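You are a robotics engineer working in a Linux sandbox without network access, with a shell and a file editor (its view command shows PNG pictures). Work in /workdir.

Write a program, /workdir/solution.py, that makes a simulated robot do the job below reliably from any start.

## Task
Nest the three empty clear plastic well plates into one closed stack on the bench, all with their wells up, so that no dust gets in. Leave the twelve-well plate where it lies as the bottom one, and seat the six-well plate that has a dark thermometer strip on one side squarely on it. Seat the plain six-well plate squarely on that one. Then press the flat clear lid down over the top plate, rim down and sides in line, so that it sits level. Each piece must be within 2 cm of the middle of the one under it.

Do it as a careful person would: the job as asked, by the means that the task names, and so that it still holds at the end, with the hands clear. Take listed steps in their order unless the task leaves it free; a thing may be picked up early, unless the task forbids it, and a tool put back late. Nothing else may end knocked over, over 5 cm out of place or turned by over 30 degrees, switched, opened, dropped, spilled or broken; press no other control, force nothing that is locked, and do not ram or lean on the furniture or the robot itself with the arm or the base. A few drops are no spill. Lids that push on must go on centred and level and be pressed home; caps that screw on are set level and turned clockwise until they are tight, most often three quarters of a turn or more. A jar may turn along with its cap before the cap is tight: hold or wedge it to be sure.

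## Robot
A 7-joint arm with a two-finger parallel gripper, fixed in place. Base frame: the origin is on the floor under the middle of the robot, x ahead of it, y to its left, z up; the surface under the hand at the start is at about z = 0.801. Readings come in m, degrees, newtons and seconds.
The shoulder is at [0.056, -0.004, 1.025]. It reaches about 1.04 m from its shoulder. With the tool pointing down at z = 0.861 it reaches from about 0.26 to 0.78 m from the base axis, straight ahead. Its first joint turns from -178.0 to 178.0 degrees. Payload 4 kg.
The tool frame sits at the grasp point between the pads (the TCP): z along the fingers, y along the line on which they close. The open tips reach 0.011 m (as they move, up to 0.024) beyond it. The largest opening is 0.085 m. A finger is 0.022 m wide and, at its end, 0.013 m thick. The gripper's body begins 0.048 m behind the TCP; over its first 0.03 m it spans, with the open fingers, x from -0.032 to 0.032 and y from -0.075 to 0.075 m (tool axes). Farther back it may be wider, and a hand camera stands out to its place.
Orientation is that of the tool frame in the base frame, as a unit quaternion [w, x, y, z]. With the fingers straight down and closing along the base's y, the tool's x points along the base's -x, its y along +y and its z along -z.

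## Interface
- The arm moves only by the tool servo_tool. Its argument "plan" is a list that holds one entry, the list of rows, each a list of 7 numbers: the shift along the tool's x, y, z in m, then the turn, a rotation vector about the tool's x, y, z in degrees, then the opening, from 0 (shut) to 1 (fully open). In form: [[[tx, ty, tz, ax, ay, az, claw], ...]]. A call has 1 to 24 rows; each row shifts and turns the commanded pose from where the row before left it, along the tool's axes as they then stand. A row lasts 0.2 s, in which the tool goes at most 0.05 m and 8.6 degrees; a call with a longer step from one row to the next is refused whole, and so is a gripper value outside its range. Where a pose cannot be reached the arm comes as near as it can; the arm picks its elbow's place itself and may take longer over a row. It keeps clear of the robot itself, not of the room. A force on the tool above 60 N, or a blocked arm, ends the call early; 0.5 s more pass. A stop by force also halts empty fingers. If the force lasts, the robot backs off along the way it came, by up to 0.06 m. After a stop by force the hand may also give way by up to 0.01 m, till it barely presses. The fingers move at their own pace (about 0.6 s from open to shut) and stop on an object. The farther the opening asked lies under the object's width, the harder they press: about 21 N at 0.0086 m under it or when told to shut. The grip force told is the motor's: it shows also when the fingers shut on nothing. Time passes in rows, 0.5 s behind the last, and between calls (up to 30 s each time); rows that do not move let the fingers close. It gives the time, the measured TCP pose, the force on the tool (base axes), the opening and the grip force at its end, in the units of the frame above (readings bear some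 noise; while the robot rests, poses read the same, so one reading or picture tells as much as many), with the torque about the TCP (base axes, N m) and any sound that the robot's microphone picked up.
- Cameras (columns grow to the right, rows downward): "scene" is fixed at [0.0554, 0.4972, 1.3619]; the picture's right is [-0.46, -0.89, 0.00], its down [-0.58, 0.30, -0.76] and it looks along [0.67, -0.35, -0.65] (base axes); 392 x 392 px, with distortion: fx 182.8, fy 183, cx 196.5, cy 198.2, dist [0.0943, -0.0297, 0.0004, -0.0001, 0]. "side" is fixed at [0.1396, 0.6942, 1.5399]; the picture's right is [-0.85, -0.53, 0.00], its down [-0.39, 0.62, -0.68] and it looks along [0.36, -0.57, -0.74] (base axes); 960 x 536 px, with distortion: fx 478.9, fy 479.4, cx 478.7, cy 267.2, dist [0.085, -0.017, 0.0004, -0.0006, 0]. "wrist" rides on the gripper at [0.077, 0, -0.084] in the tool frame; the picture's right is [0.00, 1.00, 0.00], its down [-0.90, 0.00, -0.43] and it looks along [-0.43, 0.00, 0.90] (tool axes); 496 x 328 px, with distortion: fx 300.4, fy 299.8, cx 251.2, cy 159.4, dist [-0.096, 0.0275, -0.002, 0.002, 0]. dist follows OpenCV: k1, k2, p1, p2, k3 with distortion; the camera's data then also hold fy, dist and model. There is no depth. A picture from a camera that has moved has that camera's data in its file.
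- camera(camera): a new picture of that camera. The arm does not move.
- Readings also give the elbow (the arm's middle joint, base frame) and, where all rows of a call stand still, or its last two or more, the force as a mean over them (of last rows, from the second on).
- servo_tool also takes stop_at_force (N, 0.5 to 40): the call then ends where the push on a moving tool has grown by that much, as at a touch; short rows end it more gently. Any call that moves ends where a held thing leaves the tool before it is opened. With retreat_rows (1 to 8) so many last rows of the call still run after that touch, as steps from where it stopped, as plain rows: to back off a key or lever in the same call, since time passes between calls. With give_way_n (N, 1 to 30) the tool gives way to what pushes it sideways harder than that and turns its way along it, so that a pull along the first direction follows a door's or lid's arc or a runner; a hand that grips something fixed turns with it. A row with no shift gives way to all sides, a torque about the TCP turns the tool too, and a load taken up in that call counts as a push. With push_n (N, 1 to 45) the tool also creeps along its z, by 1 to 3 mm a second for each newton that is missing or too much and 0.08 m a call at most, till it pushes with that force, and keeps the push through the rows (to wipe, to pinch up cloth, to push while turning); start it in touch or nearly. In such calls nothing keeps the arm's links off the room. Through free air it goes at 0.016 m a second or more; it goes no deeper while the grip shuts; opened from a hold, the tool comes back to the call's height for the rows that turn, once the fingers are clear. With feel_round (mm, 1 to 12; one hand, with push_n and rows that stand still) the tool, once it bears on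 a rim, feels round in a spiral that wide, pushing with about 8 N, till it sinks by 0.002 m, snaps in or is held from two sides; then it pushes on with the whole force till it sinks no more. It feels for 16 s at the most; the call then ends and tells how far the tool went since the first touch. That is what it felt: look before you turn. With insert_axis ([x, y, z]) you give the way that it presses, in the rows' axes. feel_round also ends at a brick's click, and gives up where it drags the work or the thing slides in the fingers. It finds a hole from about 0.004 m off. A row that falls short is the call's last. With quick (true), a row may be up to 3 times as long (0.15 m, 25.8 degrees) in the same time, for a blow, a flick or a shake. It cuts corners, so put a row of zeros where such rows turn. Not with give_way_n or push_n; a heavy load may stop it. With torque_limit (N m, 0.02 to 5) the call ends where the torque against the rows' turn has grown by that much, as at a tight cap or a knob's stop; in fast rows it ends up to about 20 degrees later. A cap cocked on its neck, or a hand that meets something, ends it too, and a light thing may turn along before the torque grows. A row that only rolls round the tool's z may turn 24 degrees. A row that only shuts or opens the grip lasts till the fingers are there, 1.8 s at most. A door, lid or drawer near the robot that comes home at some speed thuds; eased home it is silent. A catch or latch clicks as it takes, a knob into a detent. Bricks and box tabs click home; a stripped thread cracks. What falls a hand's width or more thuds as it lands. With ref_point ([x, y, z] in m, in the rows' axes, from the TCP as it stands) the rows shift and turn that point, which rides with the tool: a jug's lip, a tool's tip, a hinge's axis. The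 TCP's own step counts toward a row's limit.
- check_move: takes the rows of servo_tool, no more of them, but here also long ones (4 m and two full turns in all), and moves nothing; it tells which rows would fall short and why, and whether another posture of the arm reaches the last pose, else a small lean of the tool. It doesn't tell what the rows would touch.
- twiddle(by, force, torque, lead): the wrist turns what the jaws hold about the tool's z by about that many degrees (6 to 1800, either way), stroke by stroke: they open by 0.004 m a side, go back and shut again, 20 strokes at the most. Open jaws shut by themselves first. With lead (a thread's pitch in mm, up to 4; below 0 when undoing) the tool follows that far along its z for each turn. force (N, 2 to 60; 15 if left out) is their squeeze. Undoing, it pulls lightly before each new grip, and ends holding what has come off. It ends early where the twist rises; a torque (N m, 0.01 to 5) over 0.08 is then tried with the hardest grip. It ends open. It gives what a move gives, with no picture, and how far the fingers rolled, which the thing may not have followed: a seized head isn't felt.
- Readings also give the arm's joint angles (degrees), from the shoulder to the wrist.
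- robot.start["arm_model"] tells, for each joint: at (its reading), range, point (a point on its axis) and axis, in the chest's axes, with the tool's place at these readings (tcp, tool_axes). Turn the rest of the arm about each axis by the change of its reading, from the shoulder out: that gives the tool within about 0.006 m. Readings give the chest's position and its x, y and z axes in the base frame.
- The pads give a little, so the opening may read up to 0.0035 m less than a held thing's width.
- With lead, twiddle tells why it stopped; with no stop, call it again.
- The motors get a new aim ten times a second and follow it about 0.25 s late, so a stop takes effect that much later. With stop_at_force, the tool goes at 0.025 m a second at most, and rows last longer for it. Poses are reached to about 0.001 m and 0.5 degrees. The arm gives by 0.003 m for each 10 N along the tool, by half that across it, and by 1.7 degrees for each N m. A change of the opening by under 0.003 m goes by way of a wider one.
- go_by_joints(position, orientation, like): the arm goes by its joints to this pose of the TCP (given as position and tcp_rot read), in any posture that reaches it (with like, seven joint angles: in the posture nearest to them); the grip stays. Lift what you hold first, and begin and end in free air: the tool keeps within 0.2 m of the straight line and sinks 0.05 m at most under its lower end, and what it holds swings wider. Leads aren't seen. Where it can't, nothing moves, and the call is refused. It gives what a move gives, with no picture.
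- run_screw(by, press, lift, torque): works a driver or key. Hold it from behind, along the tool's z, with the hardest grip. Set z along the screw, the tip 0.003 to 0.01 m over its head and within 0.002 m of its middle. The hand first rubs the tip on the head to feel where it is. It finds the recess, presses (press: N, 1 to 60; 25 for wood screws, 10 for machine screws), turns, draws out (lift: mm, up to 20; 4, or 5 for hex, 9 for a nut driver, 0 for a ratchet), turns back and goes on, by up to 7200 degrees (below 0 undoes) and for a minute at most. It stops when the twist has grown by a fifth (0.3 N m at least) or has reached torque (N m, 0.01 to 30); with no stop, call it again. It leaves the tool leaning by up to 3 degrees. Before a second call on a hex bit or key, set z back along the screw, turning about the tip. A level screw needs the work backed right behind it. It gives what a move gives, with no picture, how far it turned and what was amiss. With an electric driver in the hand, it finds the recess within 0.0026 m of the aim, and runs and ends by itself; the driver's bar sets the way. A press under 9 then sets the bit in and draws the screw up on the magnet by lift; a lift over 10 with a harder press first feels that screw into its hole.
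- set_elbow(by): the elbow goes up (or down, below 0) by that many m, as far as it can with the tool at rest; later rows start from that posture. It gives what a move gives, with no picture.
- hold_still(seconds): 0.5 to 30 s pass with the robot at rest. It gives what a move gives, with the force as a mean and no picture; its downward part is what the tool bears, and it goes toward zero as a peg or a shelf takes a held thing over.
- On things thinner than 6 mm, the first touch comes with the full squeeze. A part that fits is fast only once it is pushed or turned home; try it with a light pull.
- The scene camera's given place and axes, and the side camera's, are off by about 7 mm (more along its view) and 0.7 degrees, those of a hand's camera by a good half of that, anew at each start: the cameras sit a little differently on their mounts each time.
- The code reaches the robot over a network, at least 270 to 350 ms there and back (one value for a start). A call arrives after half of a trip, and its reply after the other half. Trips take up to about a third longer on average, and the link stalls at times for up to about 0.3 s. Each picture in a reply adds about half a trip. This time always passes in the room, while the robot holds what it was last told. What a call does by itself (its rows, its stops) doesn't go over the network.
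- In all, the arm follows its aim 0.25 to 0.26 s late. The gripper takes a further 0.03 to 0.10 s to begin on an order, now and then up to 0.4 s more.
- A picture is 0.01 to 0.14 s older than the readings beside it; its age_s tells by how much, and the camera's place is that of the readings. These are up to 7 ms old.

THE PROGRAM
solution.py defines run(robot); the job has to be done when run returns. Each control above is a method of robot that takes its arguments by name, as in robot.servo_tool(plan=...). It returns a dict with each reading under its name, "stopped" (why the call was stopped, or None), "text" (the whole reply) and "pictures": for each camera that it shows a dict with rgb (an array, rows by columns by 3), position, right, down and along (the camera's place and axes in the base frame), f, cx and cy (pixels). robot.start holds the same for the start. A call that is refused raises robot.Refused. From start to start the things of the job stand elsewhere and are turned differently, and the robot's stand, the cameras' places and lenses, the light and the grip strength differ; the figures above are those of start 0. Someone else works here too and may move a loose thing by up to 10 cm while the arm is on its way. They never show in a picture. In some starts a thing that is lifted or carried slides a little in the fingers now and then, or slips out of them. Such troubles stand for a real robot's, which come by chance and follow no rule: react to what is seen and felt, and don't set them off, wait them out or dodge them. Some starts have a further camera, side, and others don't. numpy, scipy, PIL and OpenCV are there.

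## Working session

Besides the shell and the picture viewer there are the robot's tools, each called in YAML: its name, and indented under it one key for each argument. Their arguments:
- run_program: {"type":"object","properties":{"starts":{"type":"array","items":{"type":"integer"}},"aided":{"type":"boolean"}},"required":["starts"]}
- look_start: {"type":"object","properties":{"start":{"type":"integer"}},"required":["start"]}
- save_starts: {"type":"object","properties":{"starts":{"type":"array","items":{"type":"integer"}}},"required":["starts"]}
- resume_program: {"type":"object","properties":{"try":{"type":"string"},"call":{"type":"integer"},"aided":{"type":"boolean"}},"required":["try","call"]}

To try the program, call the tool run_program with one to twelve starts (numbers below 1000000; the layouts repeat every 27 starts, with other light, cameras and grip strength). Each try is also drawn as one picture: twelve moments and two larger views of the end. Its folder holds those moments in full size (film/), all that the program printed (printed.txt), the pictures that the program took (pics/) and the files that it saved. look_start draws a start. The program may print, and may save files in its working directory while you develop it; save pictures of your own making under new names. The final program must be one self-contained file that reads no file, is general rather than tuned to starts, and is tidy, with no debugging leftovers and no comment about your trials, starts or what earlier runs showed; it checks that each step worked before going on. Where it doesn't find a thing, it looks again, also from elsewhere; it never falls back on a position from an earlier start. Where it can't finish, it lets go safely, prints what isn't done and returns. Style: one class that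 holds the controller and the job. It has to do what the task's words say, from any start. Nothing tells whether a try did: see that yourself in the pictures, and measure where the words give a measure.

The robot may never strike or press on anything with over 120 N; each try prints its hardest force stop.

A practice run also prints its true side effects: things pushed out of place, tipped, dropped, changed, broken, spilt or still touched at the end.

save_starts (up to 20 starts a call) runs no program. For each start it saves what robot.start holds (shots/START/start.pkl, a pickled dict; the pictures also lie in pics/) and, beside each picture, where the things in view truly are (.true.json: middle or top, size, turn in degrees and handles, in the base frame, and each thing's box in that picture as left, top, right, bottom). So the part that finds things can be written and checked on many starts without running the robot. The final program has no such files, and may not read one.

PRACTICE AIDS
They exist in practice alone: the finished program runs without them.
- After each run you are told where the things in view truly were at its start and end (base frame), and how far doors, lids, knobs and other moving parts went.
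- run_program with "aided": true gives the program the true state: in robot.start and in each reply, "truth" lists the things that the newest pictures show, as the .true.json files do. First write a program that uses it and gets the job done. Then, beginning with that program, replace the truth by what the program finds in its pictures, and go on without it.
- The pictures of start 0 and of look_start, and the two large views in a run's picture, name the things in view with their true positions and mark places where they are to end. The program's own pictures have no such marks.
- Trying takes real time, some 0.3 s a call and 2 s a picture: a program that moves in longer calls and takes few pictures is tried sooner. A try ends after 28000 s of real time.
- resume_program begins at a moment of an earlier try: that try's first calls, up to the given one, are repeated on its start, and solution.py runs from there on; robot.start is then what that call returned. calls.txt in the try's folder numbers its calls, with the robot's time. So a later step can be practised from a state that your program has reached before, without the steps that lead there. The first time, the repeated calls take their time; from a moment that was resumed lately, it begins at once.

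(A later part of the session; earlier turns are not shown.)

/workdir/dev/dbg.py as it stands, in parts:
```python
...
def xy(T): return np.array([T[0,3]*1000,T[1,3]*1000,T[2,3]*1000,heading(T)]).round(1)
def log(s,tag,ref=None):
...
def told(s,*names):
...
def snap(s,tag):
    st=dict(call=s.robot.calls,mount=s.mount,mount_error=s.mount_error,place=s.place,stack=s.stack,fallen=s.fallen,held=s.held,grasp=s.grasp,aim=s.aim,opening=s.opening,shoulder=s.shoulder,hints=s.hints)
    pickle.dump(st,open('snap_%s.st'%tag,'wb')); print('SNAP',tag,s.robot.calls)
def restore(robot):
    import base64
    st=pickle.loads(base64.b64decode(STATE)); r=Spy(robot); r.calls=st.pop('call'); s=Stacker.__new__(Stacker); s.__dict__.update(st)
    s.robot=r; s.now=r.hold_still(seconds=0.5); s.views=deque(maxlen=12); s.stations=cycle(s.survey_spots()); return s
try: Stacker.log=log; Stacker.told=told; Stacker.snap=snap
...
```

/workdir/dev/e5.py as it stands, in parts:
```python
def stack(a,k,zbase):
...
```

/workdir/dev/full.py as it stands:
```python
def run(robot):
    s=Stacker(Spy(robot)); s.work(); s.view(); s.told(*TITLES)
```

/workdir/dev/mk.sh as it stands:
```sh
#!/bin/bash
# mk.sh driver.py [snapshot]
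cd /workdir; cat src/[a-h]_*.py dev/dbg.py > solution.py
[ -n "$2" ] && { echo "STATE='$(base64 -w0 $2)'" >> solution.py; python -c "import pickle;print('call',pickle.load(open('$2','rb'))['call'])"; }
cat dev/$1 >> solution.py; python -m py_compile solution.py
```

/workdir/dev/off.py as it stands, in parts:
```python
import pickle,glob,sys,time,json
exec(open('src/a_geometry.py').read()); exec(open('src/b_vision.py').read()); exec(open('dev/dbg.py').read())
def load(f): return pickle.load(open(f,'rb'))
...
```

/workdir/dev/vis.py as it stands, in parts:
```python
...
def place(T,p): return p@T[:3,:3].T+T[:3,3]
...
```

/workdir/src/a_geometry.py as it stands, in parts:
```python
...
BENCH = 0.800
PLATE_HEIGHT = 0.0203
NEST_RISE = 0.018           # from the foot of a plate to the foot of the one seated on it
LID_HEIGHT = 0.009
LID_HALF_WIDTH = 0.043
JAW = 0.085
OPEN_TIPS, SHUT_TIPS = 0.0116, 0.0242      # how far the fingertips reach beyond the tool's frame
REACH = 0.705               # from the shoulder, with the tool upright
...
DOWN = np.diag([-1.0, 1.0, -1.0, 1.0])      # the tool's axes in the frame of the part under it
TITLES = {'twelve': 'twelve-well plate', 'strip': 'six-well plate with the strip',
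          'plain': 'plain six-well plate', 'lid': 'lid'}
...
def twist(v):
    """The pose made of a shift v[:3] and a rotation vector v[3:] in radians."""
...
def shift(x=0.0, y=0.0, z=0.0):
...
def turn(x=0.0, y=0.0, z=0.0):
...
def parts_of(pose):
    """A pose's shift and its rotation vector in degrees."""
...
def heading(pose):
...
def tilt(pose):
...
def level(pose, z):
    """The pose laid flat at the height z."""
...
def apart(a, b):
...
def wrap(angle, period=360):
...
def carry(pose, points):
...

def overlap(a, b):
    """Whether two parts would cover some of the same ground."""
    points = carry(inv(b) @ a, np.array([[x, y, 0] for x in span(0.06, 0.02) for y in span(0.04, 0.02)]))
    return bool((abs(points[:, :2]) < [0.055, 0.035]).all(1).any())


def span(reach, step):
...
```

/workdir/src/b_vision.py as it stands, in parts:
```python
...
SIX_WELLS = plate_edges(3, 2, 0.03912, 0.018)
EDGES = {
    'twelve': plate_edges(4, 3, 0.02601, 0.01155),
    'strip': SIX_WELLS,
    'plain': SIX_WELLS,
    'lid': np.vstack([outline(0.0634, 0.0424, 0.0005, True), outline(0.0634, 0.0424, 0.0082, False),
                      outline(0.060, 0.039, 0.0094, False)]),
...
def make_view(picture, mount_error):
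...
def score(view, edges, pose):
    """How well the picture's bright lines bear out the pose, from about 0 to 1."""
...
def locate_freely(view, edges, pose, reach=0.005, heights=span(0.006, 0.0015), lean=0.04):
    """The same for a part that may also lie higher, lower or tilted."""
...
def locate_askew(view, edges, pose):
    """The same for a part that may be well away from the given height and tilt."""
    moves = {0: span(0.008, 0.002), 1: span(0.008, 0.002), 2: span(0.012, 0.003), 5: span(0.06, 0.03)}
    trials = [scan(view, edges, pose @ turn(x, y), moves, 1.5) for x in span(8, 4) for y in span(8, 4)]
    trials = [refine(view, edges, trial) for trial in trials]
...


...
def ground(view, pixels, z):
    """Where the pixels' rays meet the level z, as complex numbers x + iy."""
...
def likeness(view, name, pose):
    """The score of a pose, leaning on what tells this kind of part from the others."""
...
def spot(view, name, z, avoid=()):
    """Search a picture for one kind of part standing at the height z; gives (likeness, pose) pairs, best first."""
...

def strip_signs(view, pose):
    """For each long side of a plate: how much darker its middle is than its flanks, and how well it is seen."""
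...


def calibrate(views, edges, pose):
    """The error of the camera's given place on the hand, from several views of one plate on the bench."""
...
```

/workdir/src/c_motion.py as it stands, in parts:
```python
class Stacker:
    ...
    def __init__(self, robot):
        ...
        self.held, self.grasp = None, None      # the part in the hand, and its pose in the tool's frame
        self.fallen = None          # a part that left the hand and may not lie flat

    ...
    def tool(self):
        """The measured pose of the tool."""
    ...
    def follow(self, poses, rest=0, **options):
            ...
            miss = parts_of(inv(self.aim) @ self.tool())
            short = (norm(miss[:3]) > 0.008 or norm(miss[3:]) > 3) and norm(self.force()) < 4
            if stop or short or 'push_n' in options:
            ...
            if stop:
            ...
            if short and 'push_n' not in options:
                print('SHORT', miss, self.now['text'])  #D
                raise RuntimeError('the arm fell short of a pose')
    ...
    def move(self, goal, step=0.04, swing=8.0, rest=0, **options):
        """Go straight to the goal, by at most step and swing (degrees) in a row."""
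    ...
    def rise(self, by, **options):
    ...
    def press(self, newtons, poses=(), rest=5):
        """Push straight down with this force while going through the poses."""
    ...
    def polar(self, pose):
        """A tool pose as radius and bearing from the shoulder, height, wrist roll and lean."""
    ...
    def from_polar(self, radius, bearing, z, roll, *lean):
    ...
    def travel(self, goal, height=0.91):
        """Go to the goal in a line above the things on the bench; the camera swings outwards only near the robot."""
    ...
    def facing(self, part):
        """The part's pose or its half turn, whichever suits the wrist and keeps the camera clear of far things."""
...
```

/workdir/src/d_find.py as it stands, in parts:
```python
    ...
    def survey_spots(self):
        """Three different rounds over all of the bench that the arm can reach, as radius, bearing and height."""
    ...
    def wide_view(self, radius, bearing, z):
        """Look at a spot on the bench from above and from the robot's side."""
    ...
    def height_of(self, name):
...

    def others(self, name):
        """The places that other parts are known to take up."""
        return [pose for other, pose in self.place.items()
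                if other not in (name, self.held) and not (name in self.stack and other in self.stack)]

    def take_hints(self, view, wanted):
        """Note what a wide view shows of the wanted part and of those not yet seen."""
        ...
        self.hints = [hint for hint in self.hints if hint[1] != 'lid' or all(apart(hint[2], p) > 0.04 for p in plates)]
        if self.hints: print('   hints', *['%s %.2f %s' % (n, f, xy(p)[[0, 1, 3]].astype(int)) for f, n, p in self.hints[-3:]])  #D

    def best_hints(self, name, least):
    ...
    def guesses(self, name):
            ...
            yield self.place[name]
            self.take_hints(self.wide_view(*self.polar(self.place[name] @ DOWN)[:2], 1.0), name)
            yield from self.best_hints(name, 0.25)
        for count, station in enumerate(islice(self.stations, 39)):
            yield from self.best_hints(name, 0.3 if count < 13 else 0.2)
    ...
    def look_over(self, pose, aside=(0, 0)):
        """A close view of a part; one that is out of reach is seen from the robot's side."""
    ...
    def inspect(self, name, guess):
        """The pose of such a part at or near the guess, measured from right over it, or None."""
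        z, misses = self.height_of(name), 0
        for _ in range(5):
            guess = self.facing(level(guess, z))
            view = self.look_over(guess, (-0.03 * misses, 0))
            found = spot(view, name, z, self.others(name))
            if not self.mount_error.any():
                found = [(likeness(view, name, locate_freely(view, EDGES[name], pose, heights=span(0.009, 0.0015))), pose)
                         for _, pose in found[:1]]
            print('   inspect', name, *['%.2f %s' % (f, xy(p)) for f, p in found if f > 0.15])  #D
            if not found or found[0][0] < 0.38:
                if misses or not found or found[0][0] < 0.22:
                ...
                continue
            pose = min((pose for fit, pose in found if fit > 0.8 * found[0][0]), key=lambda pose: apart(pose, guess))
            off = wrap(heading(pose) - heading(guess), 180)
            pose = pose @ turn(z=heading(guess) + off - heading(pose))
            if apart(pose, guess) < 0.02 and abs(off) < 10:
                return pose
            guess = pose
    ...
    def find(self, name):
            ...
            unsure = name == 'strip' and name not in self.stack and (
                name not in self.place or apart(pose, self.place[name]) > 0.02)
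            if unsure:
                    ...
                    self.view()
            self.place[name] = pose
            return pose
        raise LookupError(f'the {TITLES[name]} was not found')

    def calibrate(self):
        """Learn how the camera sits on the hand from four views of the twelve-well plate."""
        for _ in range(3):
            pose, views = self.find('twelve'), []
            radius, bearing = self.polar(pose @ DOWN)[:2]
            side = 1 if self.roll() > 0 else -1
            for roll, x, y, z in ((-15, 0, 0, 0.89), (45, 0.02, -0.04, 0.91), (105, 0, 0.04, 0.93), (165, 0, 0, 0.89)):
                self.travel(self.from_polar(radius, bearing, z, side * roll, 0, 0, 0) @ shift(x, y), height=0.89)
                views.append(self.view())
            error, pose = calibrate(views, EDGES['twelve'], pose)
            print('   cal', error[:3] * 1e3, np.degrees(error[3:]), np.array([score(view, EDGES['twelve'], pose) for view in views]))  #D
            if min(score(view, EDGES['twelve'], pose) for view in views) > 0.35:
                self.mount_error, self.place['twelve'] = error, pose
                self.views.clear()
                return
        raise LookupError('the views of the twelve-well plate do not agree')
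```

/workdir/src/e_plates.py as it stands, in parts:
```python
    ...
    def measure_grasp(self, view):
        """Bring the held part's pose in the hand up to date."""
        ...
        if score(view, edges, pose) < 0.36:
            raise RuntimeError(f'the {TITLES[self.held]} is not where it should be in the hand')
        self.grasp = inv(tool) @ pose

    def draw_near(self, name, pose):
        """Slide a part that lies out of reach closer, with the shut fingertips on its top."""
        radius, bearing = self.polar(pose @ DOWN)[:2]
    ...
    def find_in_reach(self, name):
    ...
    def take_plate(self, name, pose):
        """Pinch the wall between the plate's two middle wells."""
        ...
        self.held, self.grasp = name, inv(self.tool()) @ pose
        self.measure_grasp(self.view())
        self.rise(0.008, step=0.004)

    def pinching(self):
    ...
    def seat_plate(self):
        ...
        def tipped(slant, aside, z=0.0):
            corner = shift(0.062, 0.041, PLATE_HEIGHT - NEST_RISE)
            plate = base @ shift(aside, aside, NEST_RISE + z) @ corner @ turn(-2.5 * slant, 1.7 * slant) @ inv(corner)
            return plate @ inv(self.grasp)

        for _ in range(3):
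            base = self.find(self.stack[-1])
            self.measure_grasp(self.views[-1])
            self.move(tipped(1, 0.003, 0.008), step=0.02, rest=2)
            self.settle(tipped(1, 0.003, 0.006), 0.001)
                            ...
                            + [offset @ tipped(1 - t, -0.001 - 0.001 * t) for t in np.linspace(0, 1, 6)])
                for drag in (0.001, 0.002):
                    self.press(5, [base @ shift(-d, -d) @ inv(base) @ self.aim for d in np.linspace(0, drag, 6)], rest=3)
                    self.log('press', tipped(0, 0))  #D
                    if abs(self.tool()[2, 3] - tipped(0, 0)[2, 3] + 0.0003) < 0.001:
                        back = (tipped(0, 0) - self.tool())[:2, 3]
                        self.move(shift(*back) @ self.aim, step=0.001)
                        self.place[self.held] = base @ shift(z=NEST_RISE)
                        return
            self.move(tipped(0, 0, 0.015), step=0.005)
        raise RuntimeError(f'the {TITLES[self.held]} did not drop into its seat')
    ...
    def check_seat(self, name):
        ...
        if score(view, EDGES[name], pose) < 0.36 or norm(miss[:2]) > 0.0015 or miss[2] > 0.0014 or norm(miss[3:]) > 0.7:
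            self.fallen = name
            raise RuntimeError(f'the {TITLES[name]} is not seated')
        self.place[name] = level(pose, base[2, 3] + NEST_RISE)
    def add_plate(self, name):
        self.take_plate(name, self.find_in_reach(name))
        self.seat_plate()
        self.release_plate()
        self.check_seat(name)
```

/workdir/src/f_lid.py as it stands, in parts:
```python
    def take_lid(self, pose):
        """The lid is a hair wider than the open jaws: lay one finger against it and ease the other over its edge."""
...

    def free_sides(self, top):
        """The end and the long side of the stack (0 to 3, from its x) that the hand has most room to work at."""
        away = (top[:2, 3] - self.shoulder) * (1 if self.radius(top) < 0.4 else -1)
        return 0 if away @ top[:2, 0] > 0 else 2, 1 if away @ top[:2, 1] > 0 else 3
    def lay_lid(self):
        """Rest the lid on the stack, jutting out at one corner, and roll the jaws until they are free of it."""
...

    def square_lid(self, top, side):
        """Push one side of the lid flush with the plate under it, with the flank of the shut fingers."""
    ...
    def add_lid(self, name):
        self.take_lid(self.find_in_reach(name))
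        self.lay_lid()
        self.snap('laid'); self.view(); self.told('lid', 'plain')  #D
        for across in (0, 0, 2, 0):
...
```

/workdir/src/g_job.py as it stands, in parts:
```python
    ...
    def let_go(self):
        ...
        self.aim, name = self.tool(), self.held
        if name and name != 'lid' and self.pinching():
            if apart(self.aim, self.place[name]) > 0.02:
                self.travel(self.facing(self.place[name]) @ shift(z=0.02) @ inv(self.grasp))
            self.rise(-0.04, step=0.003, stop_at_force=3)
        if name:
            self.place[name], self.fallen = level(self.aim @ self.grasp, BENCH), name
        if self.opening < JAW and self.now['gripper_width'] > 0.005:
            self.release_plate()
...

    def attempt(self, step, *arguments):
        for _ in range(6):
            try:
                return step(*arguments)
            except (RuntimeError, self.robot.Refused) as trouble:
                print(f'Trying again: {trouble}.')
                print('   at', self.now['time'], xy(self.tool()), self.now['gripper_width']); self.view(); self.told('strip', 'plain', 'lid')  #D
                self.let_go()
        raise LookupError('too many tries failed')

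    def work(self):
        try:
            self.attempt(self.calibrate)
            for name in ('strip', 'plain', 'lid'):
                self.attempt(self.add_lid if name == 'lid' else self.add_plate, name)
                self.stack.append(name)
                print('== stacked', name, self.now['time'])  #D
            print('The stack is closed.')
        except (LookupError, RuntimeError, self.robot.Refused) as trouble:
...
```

```bash
cd /workdir; rm -rf src_bak2; cp -r src src_bak2; python - <<'E'
import re
def sub(f,a,b,n=1):
    s=open(f).read(); assert s.count(a)>=1,(f,a); 
    if n==1: assert s.count(a)==1,(f,a,s.count(a))
    open(f,'w').write(s.replace(a,b))
V='src/b_vision.py'
sub(V,"for x in span(8, 4) for y in span(8, 4)]","for x in span(8, 4) for y in span(24, 4)]")
sub(V,'''def strip_signs(''','''def spot_freely(view, name, planes):
    """The same for a part that stands on or near any of these planes."""
    found = []
    for plane in planes:
        seen = SimpleNamespace(**{**vars(view), 'pose': inv(plane) @ view.pose})
        poses = [locate_freely(view, EDGES[name], plane @ pose) for _, pose in spot(seen, name, 0.0)[:2]]
        found += [(likeness(view, name, pose), pose) for pose in poses]
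    return sorted(found, key=itemgetter(0), reverse=True)


def resting_planes(near):
    """How a part may have come to rest about a place: on top of something, or leaning on it."""
    middle = shift(*near[:2, 3], BENCH)
    return ([middle @ shift(z=z) for z in (0.005, 0.021, 0.039)]
            + [middle @ shift(z=0.055 * np.sin(np.radians(slope))) @ turn(z=way) @ turn(y=slope)
               for slope, step in ((10, 60), (21, 36)) for way in range(0, 360, step)])


def strip_signs(''')
M='src/c_motion.py'
sub(M,"self.fallen = None          # a part that left the hand and may not lie flat","self.upset = None           # a part that may not lie flat after a mishap\n        self.corners = cycle((0, 180))          # the corner of the stack at which a plate is hooked in")
sub(M,"norm(miss[:3]) > 0.008 or","norm(miss[:3]) > 0.015 or")
sub(M,"print('SHORT', miss, self.now['text'])  #D","print('SHORT', miss, self.now['joint angles'])  #D")
F='src/d_find.py'
sub(F,'''        return [pose for other, pose in self.place.items()
                if other not in (name, self.held) and not (name in self.stack and other in self.stack)]
''','''        return [pose for other, pose in self.place.items() if other not in (name, self.held)
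                and not (name in self.stack and overlap(pose, self.place.get(name, np.eye(4))))]

    def sightings(self, view, name, near):
        """Where a view shows such a part, as (likeness, pose) pairs, best first."""
        z = self.height_of(name)
        if not self.mount_error.any():
            found = spot_freely(view, name, [shift(z=z + error) for error in span(0.007, 0.007)])
            return [(fit, level(pose, z)) for fit, pose in found]
        found = spot(view, name, z, self.others(name))
        for planes in ([near], resting_planes(near)):
            if name == self.upset and not (found and found[0][0] > 0.5):
                found += [item for item in spot_freely(view, name, planes) if self.may_rest(name, item[1])]
                found.sort(key=itemgetter(0), reverse=True)
        return found

    def may_rest(self, name, pose):
        """Whether a loose part can lie so, rather than it being a sight of one of the others."""
        top = self.height_of(self.stack[-1]) + 0.012 if name != 'lid' else np.inf
        inside = tilt(pose) < 5 and pose[2, 3] < top and any(overlap(pose, other) for other in self.others(name))
        return pose[2, 3] > BENCH - 0.003 and not inside
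''')
sub(F,'''        if self.hints: print('   hints', *['%s %.2f %s' % (n, f, xy(p)[[0, 1, 3]].astype(int)) for f, n, p in self.hints[-3:]])  #D\n''','')
sub(F,'''            self.take_hints(self.wide_view(*self.polar(self.place[name] @ DOWN)[:2], 1.0), name)
            yield from self.best_hints(name, 0.25)
''','''            view = self.wide_view(*self.polar(self.place[name] @ DOWN)[:2], 1.0)
            yield from (pose for fit, pose in self.sightings(view, name, self.place[name])[:2] if fit > 0.25)
''')
sub(F,'''        z, misses = self.height_of(name), 0
        for _ in range(5):
            guess = self.facing(level(guess, z))
            view = self.look_over(guess, (-0.03 * misses, 0))
            found = spot(view, name, z, self.others(name))
            if not self.mount_error.any():
                found = [(likeness(view, name, locate_freely(view, EDGES[name], pose, heights=span(0.009, 0.0015))), pose)
                         for _, pose in found[:1]]
            print('   inspect', name, *['%.2f %s' % (f, xy(p)) for f, p in found if f > 0.15])  #D
''','''        misses = 0
        for _ in range(5):
            guess = self.facing(guess)
            found = self.sightings(self.look_over(guess, (-0.03 * misses, 0)), name, guess)
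            print('   inspect', name, *['%.2f %s t%.0f' % (f, xy(p), tilt(p)) for f, p in found[:1]])  #D
''')
sub(F,'''            off = wrap(heading(pose) - heading(guess), 180)
            pose = pose @ turn(z=heading(guess) + off - heading(pose))
            if apart(pose, guess) < 0.02 and abs(off) < 10:
''','''            pose = pose @ turn(z=180 * (pose[:2, 0] @ guess[:2, 0] < 0))
            if apart(pose, guess) < 0.02 and abs(wrap(heading(pose) - heading(guess))) < 10:
''')
sub(F,"pose = min((pose for fit, pose in found if fit > 0.8 * found[0][0]), key=lambda pose: apart(pose, guess))",
"""rivals = [pose for fit, pose in found if fit > 0.8 * found[0][0] and not overlap(pose, found[0][1])]
            pose = min([found[0][1], *rivals], key=lambda pose: apart(pose, guess))""")
sub(F,"name not in self.place or apart(pose, self.place[name]) > 0.02)","name not in self.place or apart(pose, self.place[name]) > 0.02) and pose[2, 3] < BENCH + 0.002")
P='src/e_plates.py'
sub(P,'''        self.measure_grasp(self.view())
        self.rise(0.008, step=0.004)
''','''        print('   pinch %.2f' % (self.grasp[2, 3] * 1e3))  #D
        self.measure_grasp(self.view())

    def bring_out(self, name):
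        """Draw the held plate towards the robot, out from under anything that overhangs it, and lift it."""
        radius, bearing, z, *turns = self.polar(self.aim)
        goal = self.from_polar(radius - np.clip(radius - 0.6, 0, 0.035), bearing, z + 0.0015, *turns)
        if not any(touching(goal @ self.grasp, other) for other in self.others(name)):
            self.move(goal, step=0.005, stop_at_force=2.5)
            self.place[name] = shift(z=-0.0015) @ self.aim @ self.grasp
        self.rise(0.008, step=0.004)
        if radius > self.radius(self.place['twelve']) + 0.1:
            self.travel(self.from_polar(radius - 0.11, bearing, 0.91, turns[0], 0, 0, 0))
''')
sub(P,'''            corner = shift(0.062, 0.041, PLATE_HEIGHT - NEST_RISE)
            plate = base @ shift(aside, aside, NEST_RISE + z) @ corner @ turn(-2.5 * slant, 1.7 * slant) @ inv(corner)
            return plate @ inv(self.grasp)

        for _ in range(3):
            base = self.find(self.stack[-1])
''','''            corner = shift(0.062, 0.041, PLATE_HEIGHT - NEST_RISE)
            plate = base @ shift(aside, aside, NEST_RISE + z) @ corner @ turn(-2.5 * slant, 1.7 * slant) @ inv(corner)
            return plate @ inv(self.grasp @ swap)

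        for _ in range(6):
            swap = turn(z=next(self.corners))
            base = self.find(self.stack[-1]) @ swap
''')
sub(P,'''                    if abs(self.tool()[2, 3] - tipped(0, 0)[2, 3] + 0.0003) < 0.001:
                        back = (tipped(0, 0) - self.tool())[:2, 3]
                        self.move(shift(*back) @ self.aim, step=0.001)
                        self.place[self.held] = base @ shift(z=NEST_RISE)
                        return
''','''                    proud = self.tool()[2, 3] - tipped(0, 0)[2, 3]
                    if -0.002 < proud < 0.00045 + 0.0004 * drag / 0.001:
                        back = (tipped(0, 0) - self.tool())[:2, 3]
                        self.move(shift(*back) @ self.aim, step=0.001)
                        self.place[self.held] = base @ swap @ shift(z=NEST_RISE)
                        return
''')
sub(P,"            self.fallen = name\n","")
sub(P,'''        self.take_plate(name, self.find_in_reach(name))
''','''        self.take_plate(name, self.find_in_reach(name))
        self.bring_out(name)
''')
sub(P,'''            raise RuntimeError(f'the {TITLES[self.held]} is not where it should be in the hand')
        self.grasp = inv(tool) @ pose
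''','''            raise RuntimeError(f'the {TITLES[self.held]} is not where it should be in the hand')
        self.grasp = inv(tool) @ pose
        if tilt(self.grasp) > 10:
            raise RuntimeError(f'the {TITLES[self.held]} has tipped in the hand')
''')
G='src/a_geometry.py'
sub(G,'''def overlap(a, b):
    """Whether two parts would cover some of the same ground."""
    points = carry(inv(b) @ a, np.array([[x, y, 0] for x in span(0.06, 0.02) for y in span(0.04, 0.02)]))
    return bool((abs(points[:, :2]) < [0.055, 0.035]).all(1).any())
''','''def overlap(a, b, gap=-0.01):
    """Whether two parts would come nearer to each other than the gap, seen from above."""
    points = carry(inv(b) @ a, np.array([[x, y, 0] for x in span(0.064, 0.016) for y in span(0.042, 0.014)]))
    return bool((abs(points[:, :2]) < [0.064 + gap, 0.042 + gap]).all(1).any())
''')
sub(P,"touching(goal @ self.grasp, other)","overlap(goal @ self.grasp, other, 0.008)")
L='src/f_lid.py'
sub(L,"self.radius(top) < 0.4 else","self.radius(top) < 0.44 else")
sub(L,'''    def free_sides(''','''    def bring_lid(self):
        """The clasp is a light one, so carry the lid just over the bench until it is near the stack."""
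        way = (self.place['twelve'] - self.aim)[:2, 3]
        if norm(way) > 0.2:
            radius, bearing, z = self.polar(shift(*way * (1 - 0.18 / norm(way))) @ self.aim)[:3]
            self.move(self.from_polar(radius, bearing, z, self.roll(), 0, 0, 0), step=0.015, stop_at_force=3)

    def free_sides(''')
sub(L,'''        self.lay_lid()
''','''        self.bring_lid()
        self.lay_lid()
''')
J='src/g_job.py'
sub(J,'''        if name and name != 'lid' and self.pinching():
            if apart(self.aim, self.place[name]) > 0.02:
                self.travel(self.facing(self.place[name]) @ shift(z=0.02) @ inv(self.grasp))
            self.rise(-0.04, step=0.003, stop_at_force=3)
        if name:
            self.place[name], self.fallen = level(self.aim @ self.grasp, BENCH), name
''','''        if name and name != 'lid' and self.pinching():
            with suppress(RuntimeError, self.robot.Refused):
                self.travel(self.facing(self.place[name]) @ shift(z=0.02) @ inv(self.grasp))
                self.rise(-0.04, step=0.003, stop_at_force=3)
        if name:
            self.place[name] = level(self.tool() @ self.grasp, BENCH)
''')
sub(J,'''    def attempt(self, step, *arguments):
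        for _ in range(6):
            try:
                return step(*arguments)
''','''    def attempt(self, step, name):
        for _ in range(8):
            try:
                return step(name)
''')
sub(J,'''                self.let_go()
        raise''','''                self.upset = name if name not in self.stack else None
                with suppress(RuntimeError, self.robot.Refused):
                    self.let_go()
        raise''')
sub(J,"self.attempt(self.calibrate)","self.attempt(self.calibrate, 'twelve')")
sub(J,"                self.stack.append(name)\n","                self.stack.append(name)\n                self.upset = None\n")
sub(F,'''    def calibrate(self):
        """Learn how the camera sits on the hand from four views of the twelve-well plate."""
        for _ in range(3):
            pose, views = self.find('twelve'), []
            radius, bearing = self.polar(pose @ DOWN)[:2]
            side = 1 if self.roll() > 0 else -1
            for roll, x, y, z in ((-15, 0, 0, 0.89), (45, 0.02, -0.04, 0.91), (105, 0, 0.04, 0.93), (165, 0, 0, 0.89)):
                self.travel(self.from_polar(radius, bearing, z, side * roll, 0, 0, 0) @ shift(x, y), height=0.89)
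                views.append(self.view())
            error, pose = calibrate(views, EDGES['twelve'], pose)
            print('   cal', error[:3] * 1e3, np.degrees(error[3:]), np.array([score(view, EDGES['twelve'], pose) for view in views]))  #D
            if min(score(view, EDGES['twelve'], pose) for view in views) > 0.35:
                self.mount_error, self.place['twelve'] = error, pose
                self.views.clear()
                return
        raise LookupError('the views of the twelve-well plate do not agree')
''','''    def calibrate(self, name):
        """Learn how the camera sits on the hand from four views of a plate."""
        pose, views = self.find(name), []
        radius, bearing = self.polar(pose @ DOWN)[:2]
        side = 1 if self.roll() > 0 else -1
        for roll, x, y, z in ((-15, 0, 0, 0.89), (45, 0.02, -0.04, 0.91), (105, 0, 0.04, 0.93), (165, 0, 0, 0.89)):
            self.travel(self.from_polar(radius, bearing, z, side * roll, 0, 0, 0) @ shift(x, y), height=0.89)
            views.append(self.view())
        error, pose = calibrate(views, EDGES[name], pose)
        print('   cal', error[:3] * 1e3, np.degrees(error[3:]), np.array([score(view, EDGES[name], pose) for view in views]))  #D
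        if min(score(view, EDGES[name], pose) for view in views) < 0.35:
            raise RuntimeError(f'the views of the {TITLES[name]} do not agree')
        self.mount_error, self.place[name] = error, pose
        self.views.clear()
''')
sub('dev/dbg.py',"fallen=s.fallen","upset=s.upset")
sub('dev/dbg.py',"s.stations=cycle(s.survey_spots());","s.stations=cycle(s.survey_spots()); s.corners=cycle((0,180)); s.upset=st.get('upset');")
E
sed -n '/def take_plate/,/def pinching/p' src/e_plates.py; dev/mk.sh full.py
cat > dev/t11.py <<'E'
exec(open('dev/off.py').read())
cal=np.r_[np.array([2.82,-.29,.84])/1e3,np.radians([-.41,.54,-.21])]
for n in (10,11):
    P=load('runs/026_start3/%03d_v.pkl'%n); V=make_view(P,cal); w,x,y,z=P['rot']; T=twist([*P['tcp'],*Rotation.from_quat([x,y,z,w]).as_rotvec()])
    t=time.time(); p=locate_askew(V,SIX_WELLS,T@DOWN@shift(z=-.030)); print(n,P['w'],'%.1fs %.2f'%(time.time()-t,score(V,SIX_WELLS,p)),parts_of(DOWN@inv(T)@p)*[1e3,1e3,1e3,1,1,1])
E
python dev/t11.py
```

```text
    def take_plate(self, name, pose):
        """Pinch the wall between the plate's two middle wells."""
        self.opening = 0.026
        self.move(pose @ shift(z=0.054) @ DOWN, rest=2)
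        self.settle(pose @ shift(z=0.052) @ DOWN, 0.001)
        if self.move(self.aim @ shift(z=0.021), step=0.005, stop_at_force=4):
            raise RuntimeError('the fingers did not go into the wells')
        self.set_jaws(0.0155)
        self.set_jaws(0.0)
        if not self.pinching():
            raise RuntimeError('the fingers missed the plate')
        self.held, self.grasp = name, inv(self.tool()) @ pose
        print('   pinch %.2f' % (self.grasp[2, 3] * 1e3))  #D
        self.measure_grasp(self.view())

    def bring_out(self, name):
        """Draw the held plate towards the robot, out from under anything that overhangs it, and lift it."""
        radius, bearing, z, *turns = self.polar(self.aim)
        goal = self.from_polar(radius - np.clip(radius - 0.6, 0, 0.035), bearing, z + 0.0015, *turns)
        if not any(overlap(goal @ self.grasp, other, 0.008) for other in self.others(name)):
            self.move(goal, step=0.005, stop_at_force=2.5)
            self.place[name] = shift(z=-0.0015) @ self.aim @ self.grasp
        self.rise(0.008, step=0.004)
        if radius > self.radius(self.place['twelve']) + 0.1:
            self.travel(self.from_polar(radius - 0.11, bearing, 0.91, turns[0], 0, 0, 0))

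    def pinching(self):
10 0.0131 5.8s 0.59 [ -6.25   3.07 -33.69  10.71  21.85  -1.78]
11 0.0131 5.7s 0.60 [ -6.36   3.04 -33.81  10.62  21.85  -1.76]
```

```bash
cd /workdir; cat > dev/ed.py <<'E'
def sub(f,a,b,n=1):
    f='/workdir/'+f; s=open(f).read(); assert s.count(a)>=1,(f,a)
    if n==1: assert s.count(a)==1,(f,a,s.count(a))
    open(f,'w').write(s.replace(a,b))
def between(f,a,b,new):
    f='/workdir/'+f; s=open(f).read(); i=s.index(a); j=s.index(b,i+len(a)) if b else len(s); open(f,'w').write(s[:i]+new+s[j:])
G,V,M,F,P,L,J=['src/'+n+'.py' for n in 'a_geometry b_vision c_motion d_find e_plates f_lid g_job'.split()]
E
python - <<'E'
exec(open('dev/ed.py').read())
between(P,"    def draw_near(","    def take_plate(",'''    def slide(self, name, pose, way, distance):
        """Slide a part over the bench, with the shut fingertips on its top."""
        top = pose @ shift(z=LID_HEIGHT if name == 'lid' else PLATE_HEIGHT)
        radius, bearing, z = self.polar(top @ DOWN)[:3]
        lean = np.degrees(np.arcsin(max(radius - REACH + 0.02, 0) / 0.3))
        self.opening = 0.0
        self.travel(self.from_polar(radius, bearing, z + 0.02, np.copysign(168, self.roll()), 0, -lean, 0)
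                    @ shift(z=-SHUT_TIPS), height=0.88)
        if not self.rise(-0.025, step=0.003, stop_at_force=2):
            raise RuntimeError(f'the fingers did not meet the {TITLES[name]}')
        self.press(4)
        steps = [shift(*way * length / norm(way)) for length in np.arange(0, distance, 0.005)]
        self.press(4, [step @ self.aim for step in steps], rest=0)
        self.log('slid')  #D
        self.place[name] = level(steps[-1] @ pose, BENCH)
        self.rise(0.03, step=0.01)
        self.opening = JAW

    def find_in_reach(self, name):
        """Find a part; draw it closer if it lies too far off, and draw a leaning lid down flat."""
        for _ in range(4):
            pose = self.find(name)
            beyond = self.radius(pose) - REACH
            if beyond > 0:
                goal = self.place['twelve'][:2, 3] if name == 'lid' else self.shoulder
                self.slide(name, pose, goal - pose[:2, 3], min(1.3 * beyond + 0.045, 0.115))
            elif name == 'lid' and tilt(pose) > 4:
                self.slide(name, pose, pose[:2, 2], 0.06)
            else:
                return pose
        raise RuntimeError(f'the {TITLES[name]} does not lie where it can be picked up')

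''')
sub(P,"for drag in (0.001, 0.002):","for drag, limit in ((0.001, 0.0008), (0.002, 0.0013)):")
sub(P,'''                    proud = self.tool()[2, 3] - tipped(0, 0)[2, 3]
                    if -0.002 < proud < 0.00045 + 0.0004 * drag / 0.001:
''','''                    if -0.002 < self.tool()[2, 3] - tipped(0, 0)[2, 3] < limit:
''')
between(F,"    def others(","    def sightings(",'''    def others(self, name):
        """The places that other parts take up; for a stacked plate, those of the parts away from the stack."""
        poses = [pose for other, pose in self.place.items() if other not in (name, self.held)]
        return [pose for pose in poses if name not in self.stack or not overlap(pose, self.place.get(name, np.eye(4)))]

''')
sub(F,'''            self.place[name] = pose
            return pose
''','''            self.place[name] = pose
            if name in self.stack:
                self.place.update({member: level(pose, self.height_of(member)) for member in self.stack})
            return pose
''')
between(L,"    def square_lid(",None,'''    def square_lid(self, top, side, room):
        """Push one side of the lid flush with the plate under it, with the flank of the shut fingers."""
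        face = top @ turn(z=90 * side) @ shift((0.064, LID_HALF_WIDTH)[side % 2] + 0.011, 0, SHUT_TIPS)
        upright = inv(face) @ self.facing(face) @ DOWN
        self.opening = 0.0
        self.travel(face @ shift(room, 0, 0.045) @ upright, height=0.9)
        if self.move(face @ shift(room, 0, 0.005) @ upright, step=0.005, stop_at_force=2.5):
            raise RuntimeError('the fingers met something beside the stack')
        self.move(face @ shift(-0.002, 0, 0.013) @ upright, step=0.002, rest=1)     # rising, lest they pin the lid
        self.move(face @ shift(0.006, 0, 0.015) @ upright)
        self.rise(0.035)
        self.opening = JAW

    def press_top(self):
        """Press on the middle of the stack, hard if the lid is about to go home; gives the height above the plates."""
        top = self.find(self.stack[-1])
        self.opening = 0.0
        self.travel(self.facing(top) @ shift(z=0.068) @ DOWN)
        if not self.rise(-0.029, step=0.003, stop_at_force=3):
            raise RuntimeError('the fingers did not meet the stack')
        for newtons, rows in ((6, 5), (20, 8)):
            self.press(newtons, rest=rows)
            proud = self.tool()[2, 3] - SHUT_TIPS - top[2, 3] - PLATE_HEIGHT
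            print('   proud %.1f' % (proud * 1e3), self.now['text'][-300:] if 'click' in self.now['text'] else '')  #D
            if not 0.001 < proud < 0.0032:
                break
        self.move(shift(z=0.02) @ self.tool(), step=0.004)
        self.opening = JAW
        return proud

    def add_lid(self, name):
        near = self.upset and name in self.place and apart(self.place[name], self.place['twelve']) < 0.1
        if near and self.press_top() > 0.001:
            room, rounds = 0.045, (0, 2, 0, 2, 0)
        else:
            self.take_lid(self.find_in_reach(name))
            self.bring_lid()
            self.lay_lid()
            self.snap('laid'); self.view(); self.told('lid', 'plain')  #D
            room, rounds = 0.024, (0, 0, 2, 0)
        for across in rounds:
            top = self.find(self.stack[-1])
            for side in reversed(self.free_sides(top)):
                self.square_lid(top, (side + across) % 4, room)
            proud = self.press_top()
            self.view(); self.told('lid', 'plain')  #D
            if proud < 0.001:
                raise RuntimeError('the lid is not on the stack')
            if proud < 0.0027:
                return
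        raise LookupError('the lid lies on the stack but does not go down over the plate')

''')
E
dev/mk.sh full.py
```

```text
(no output)
```

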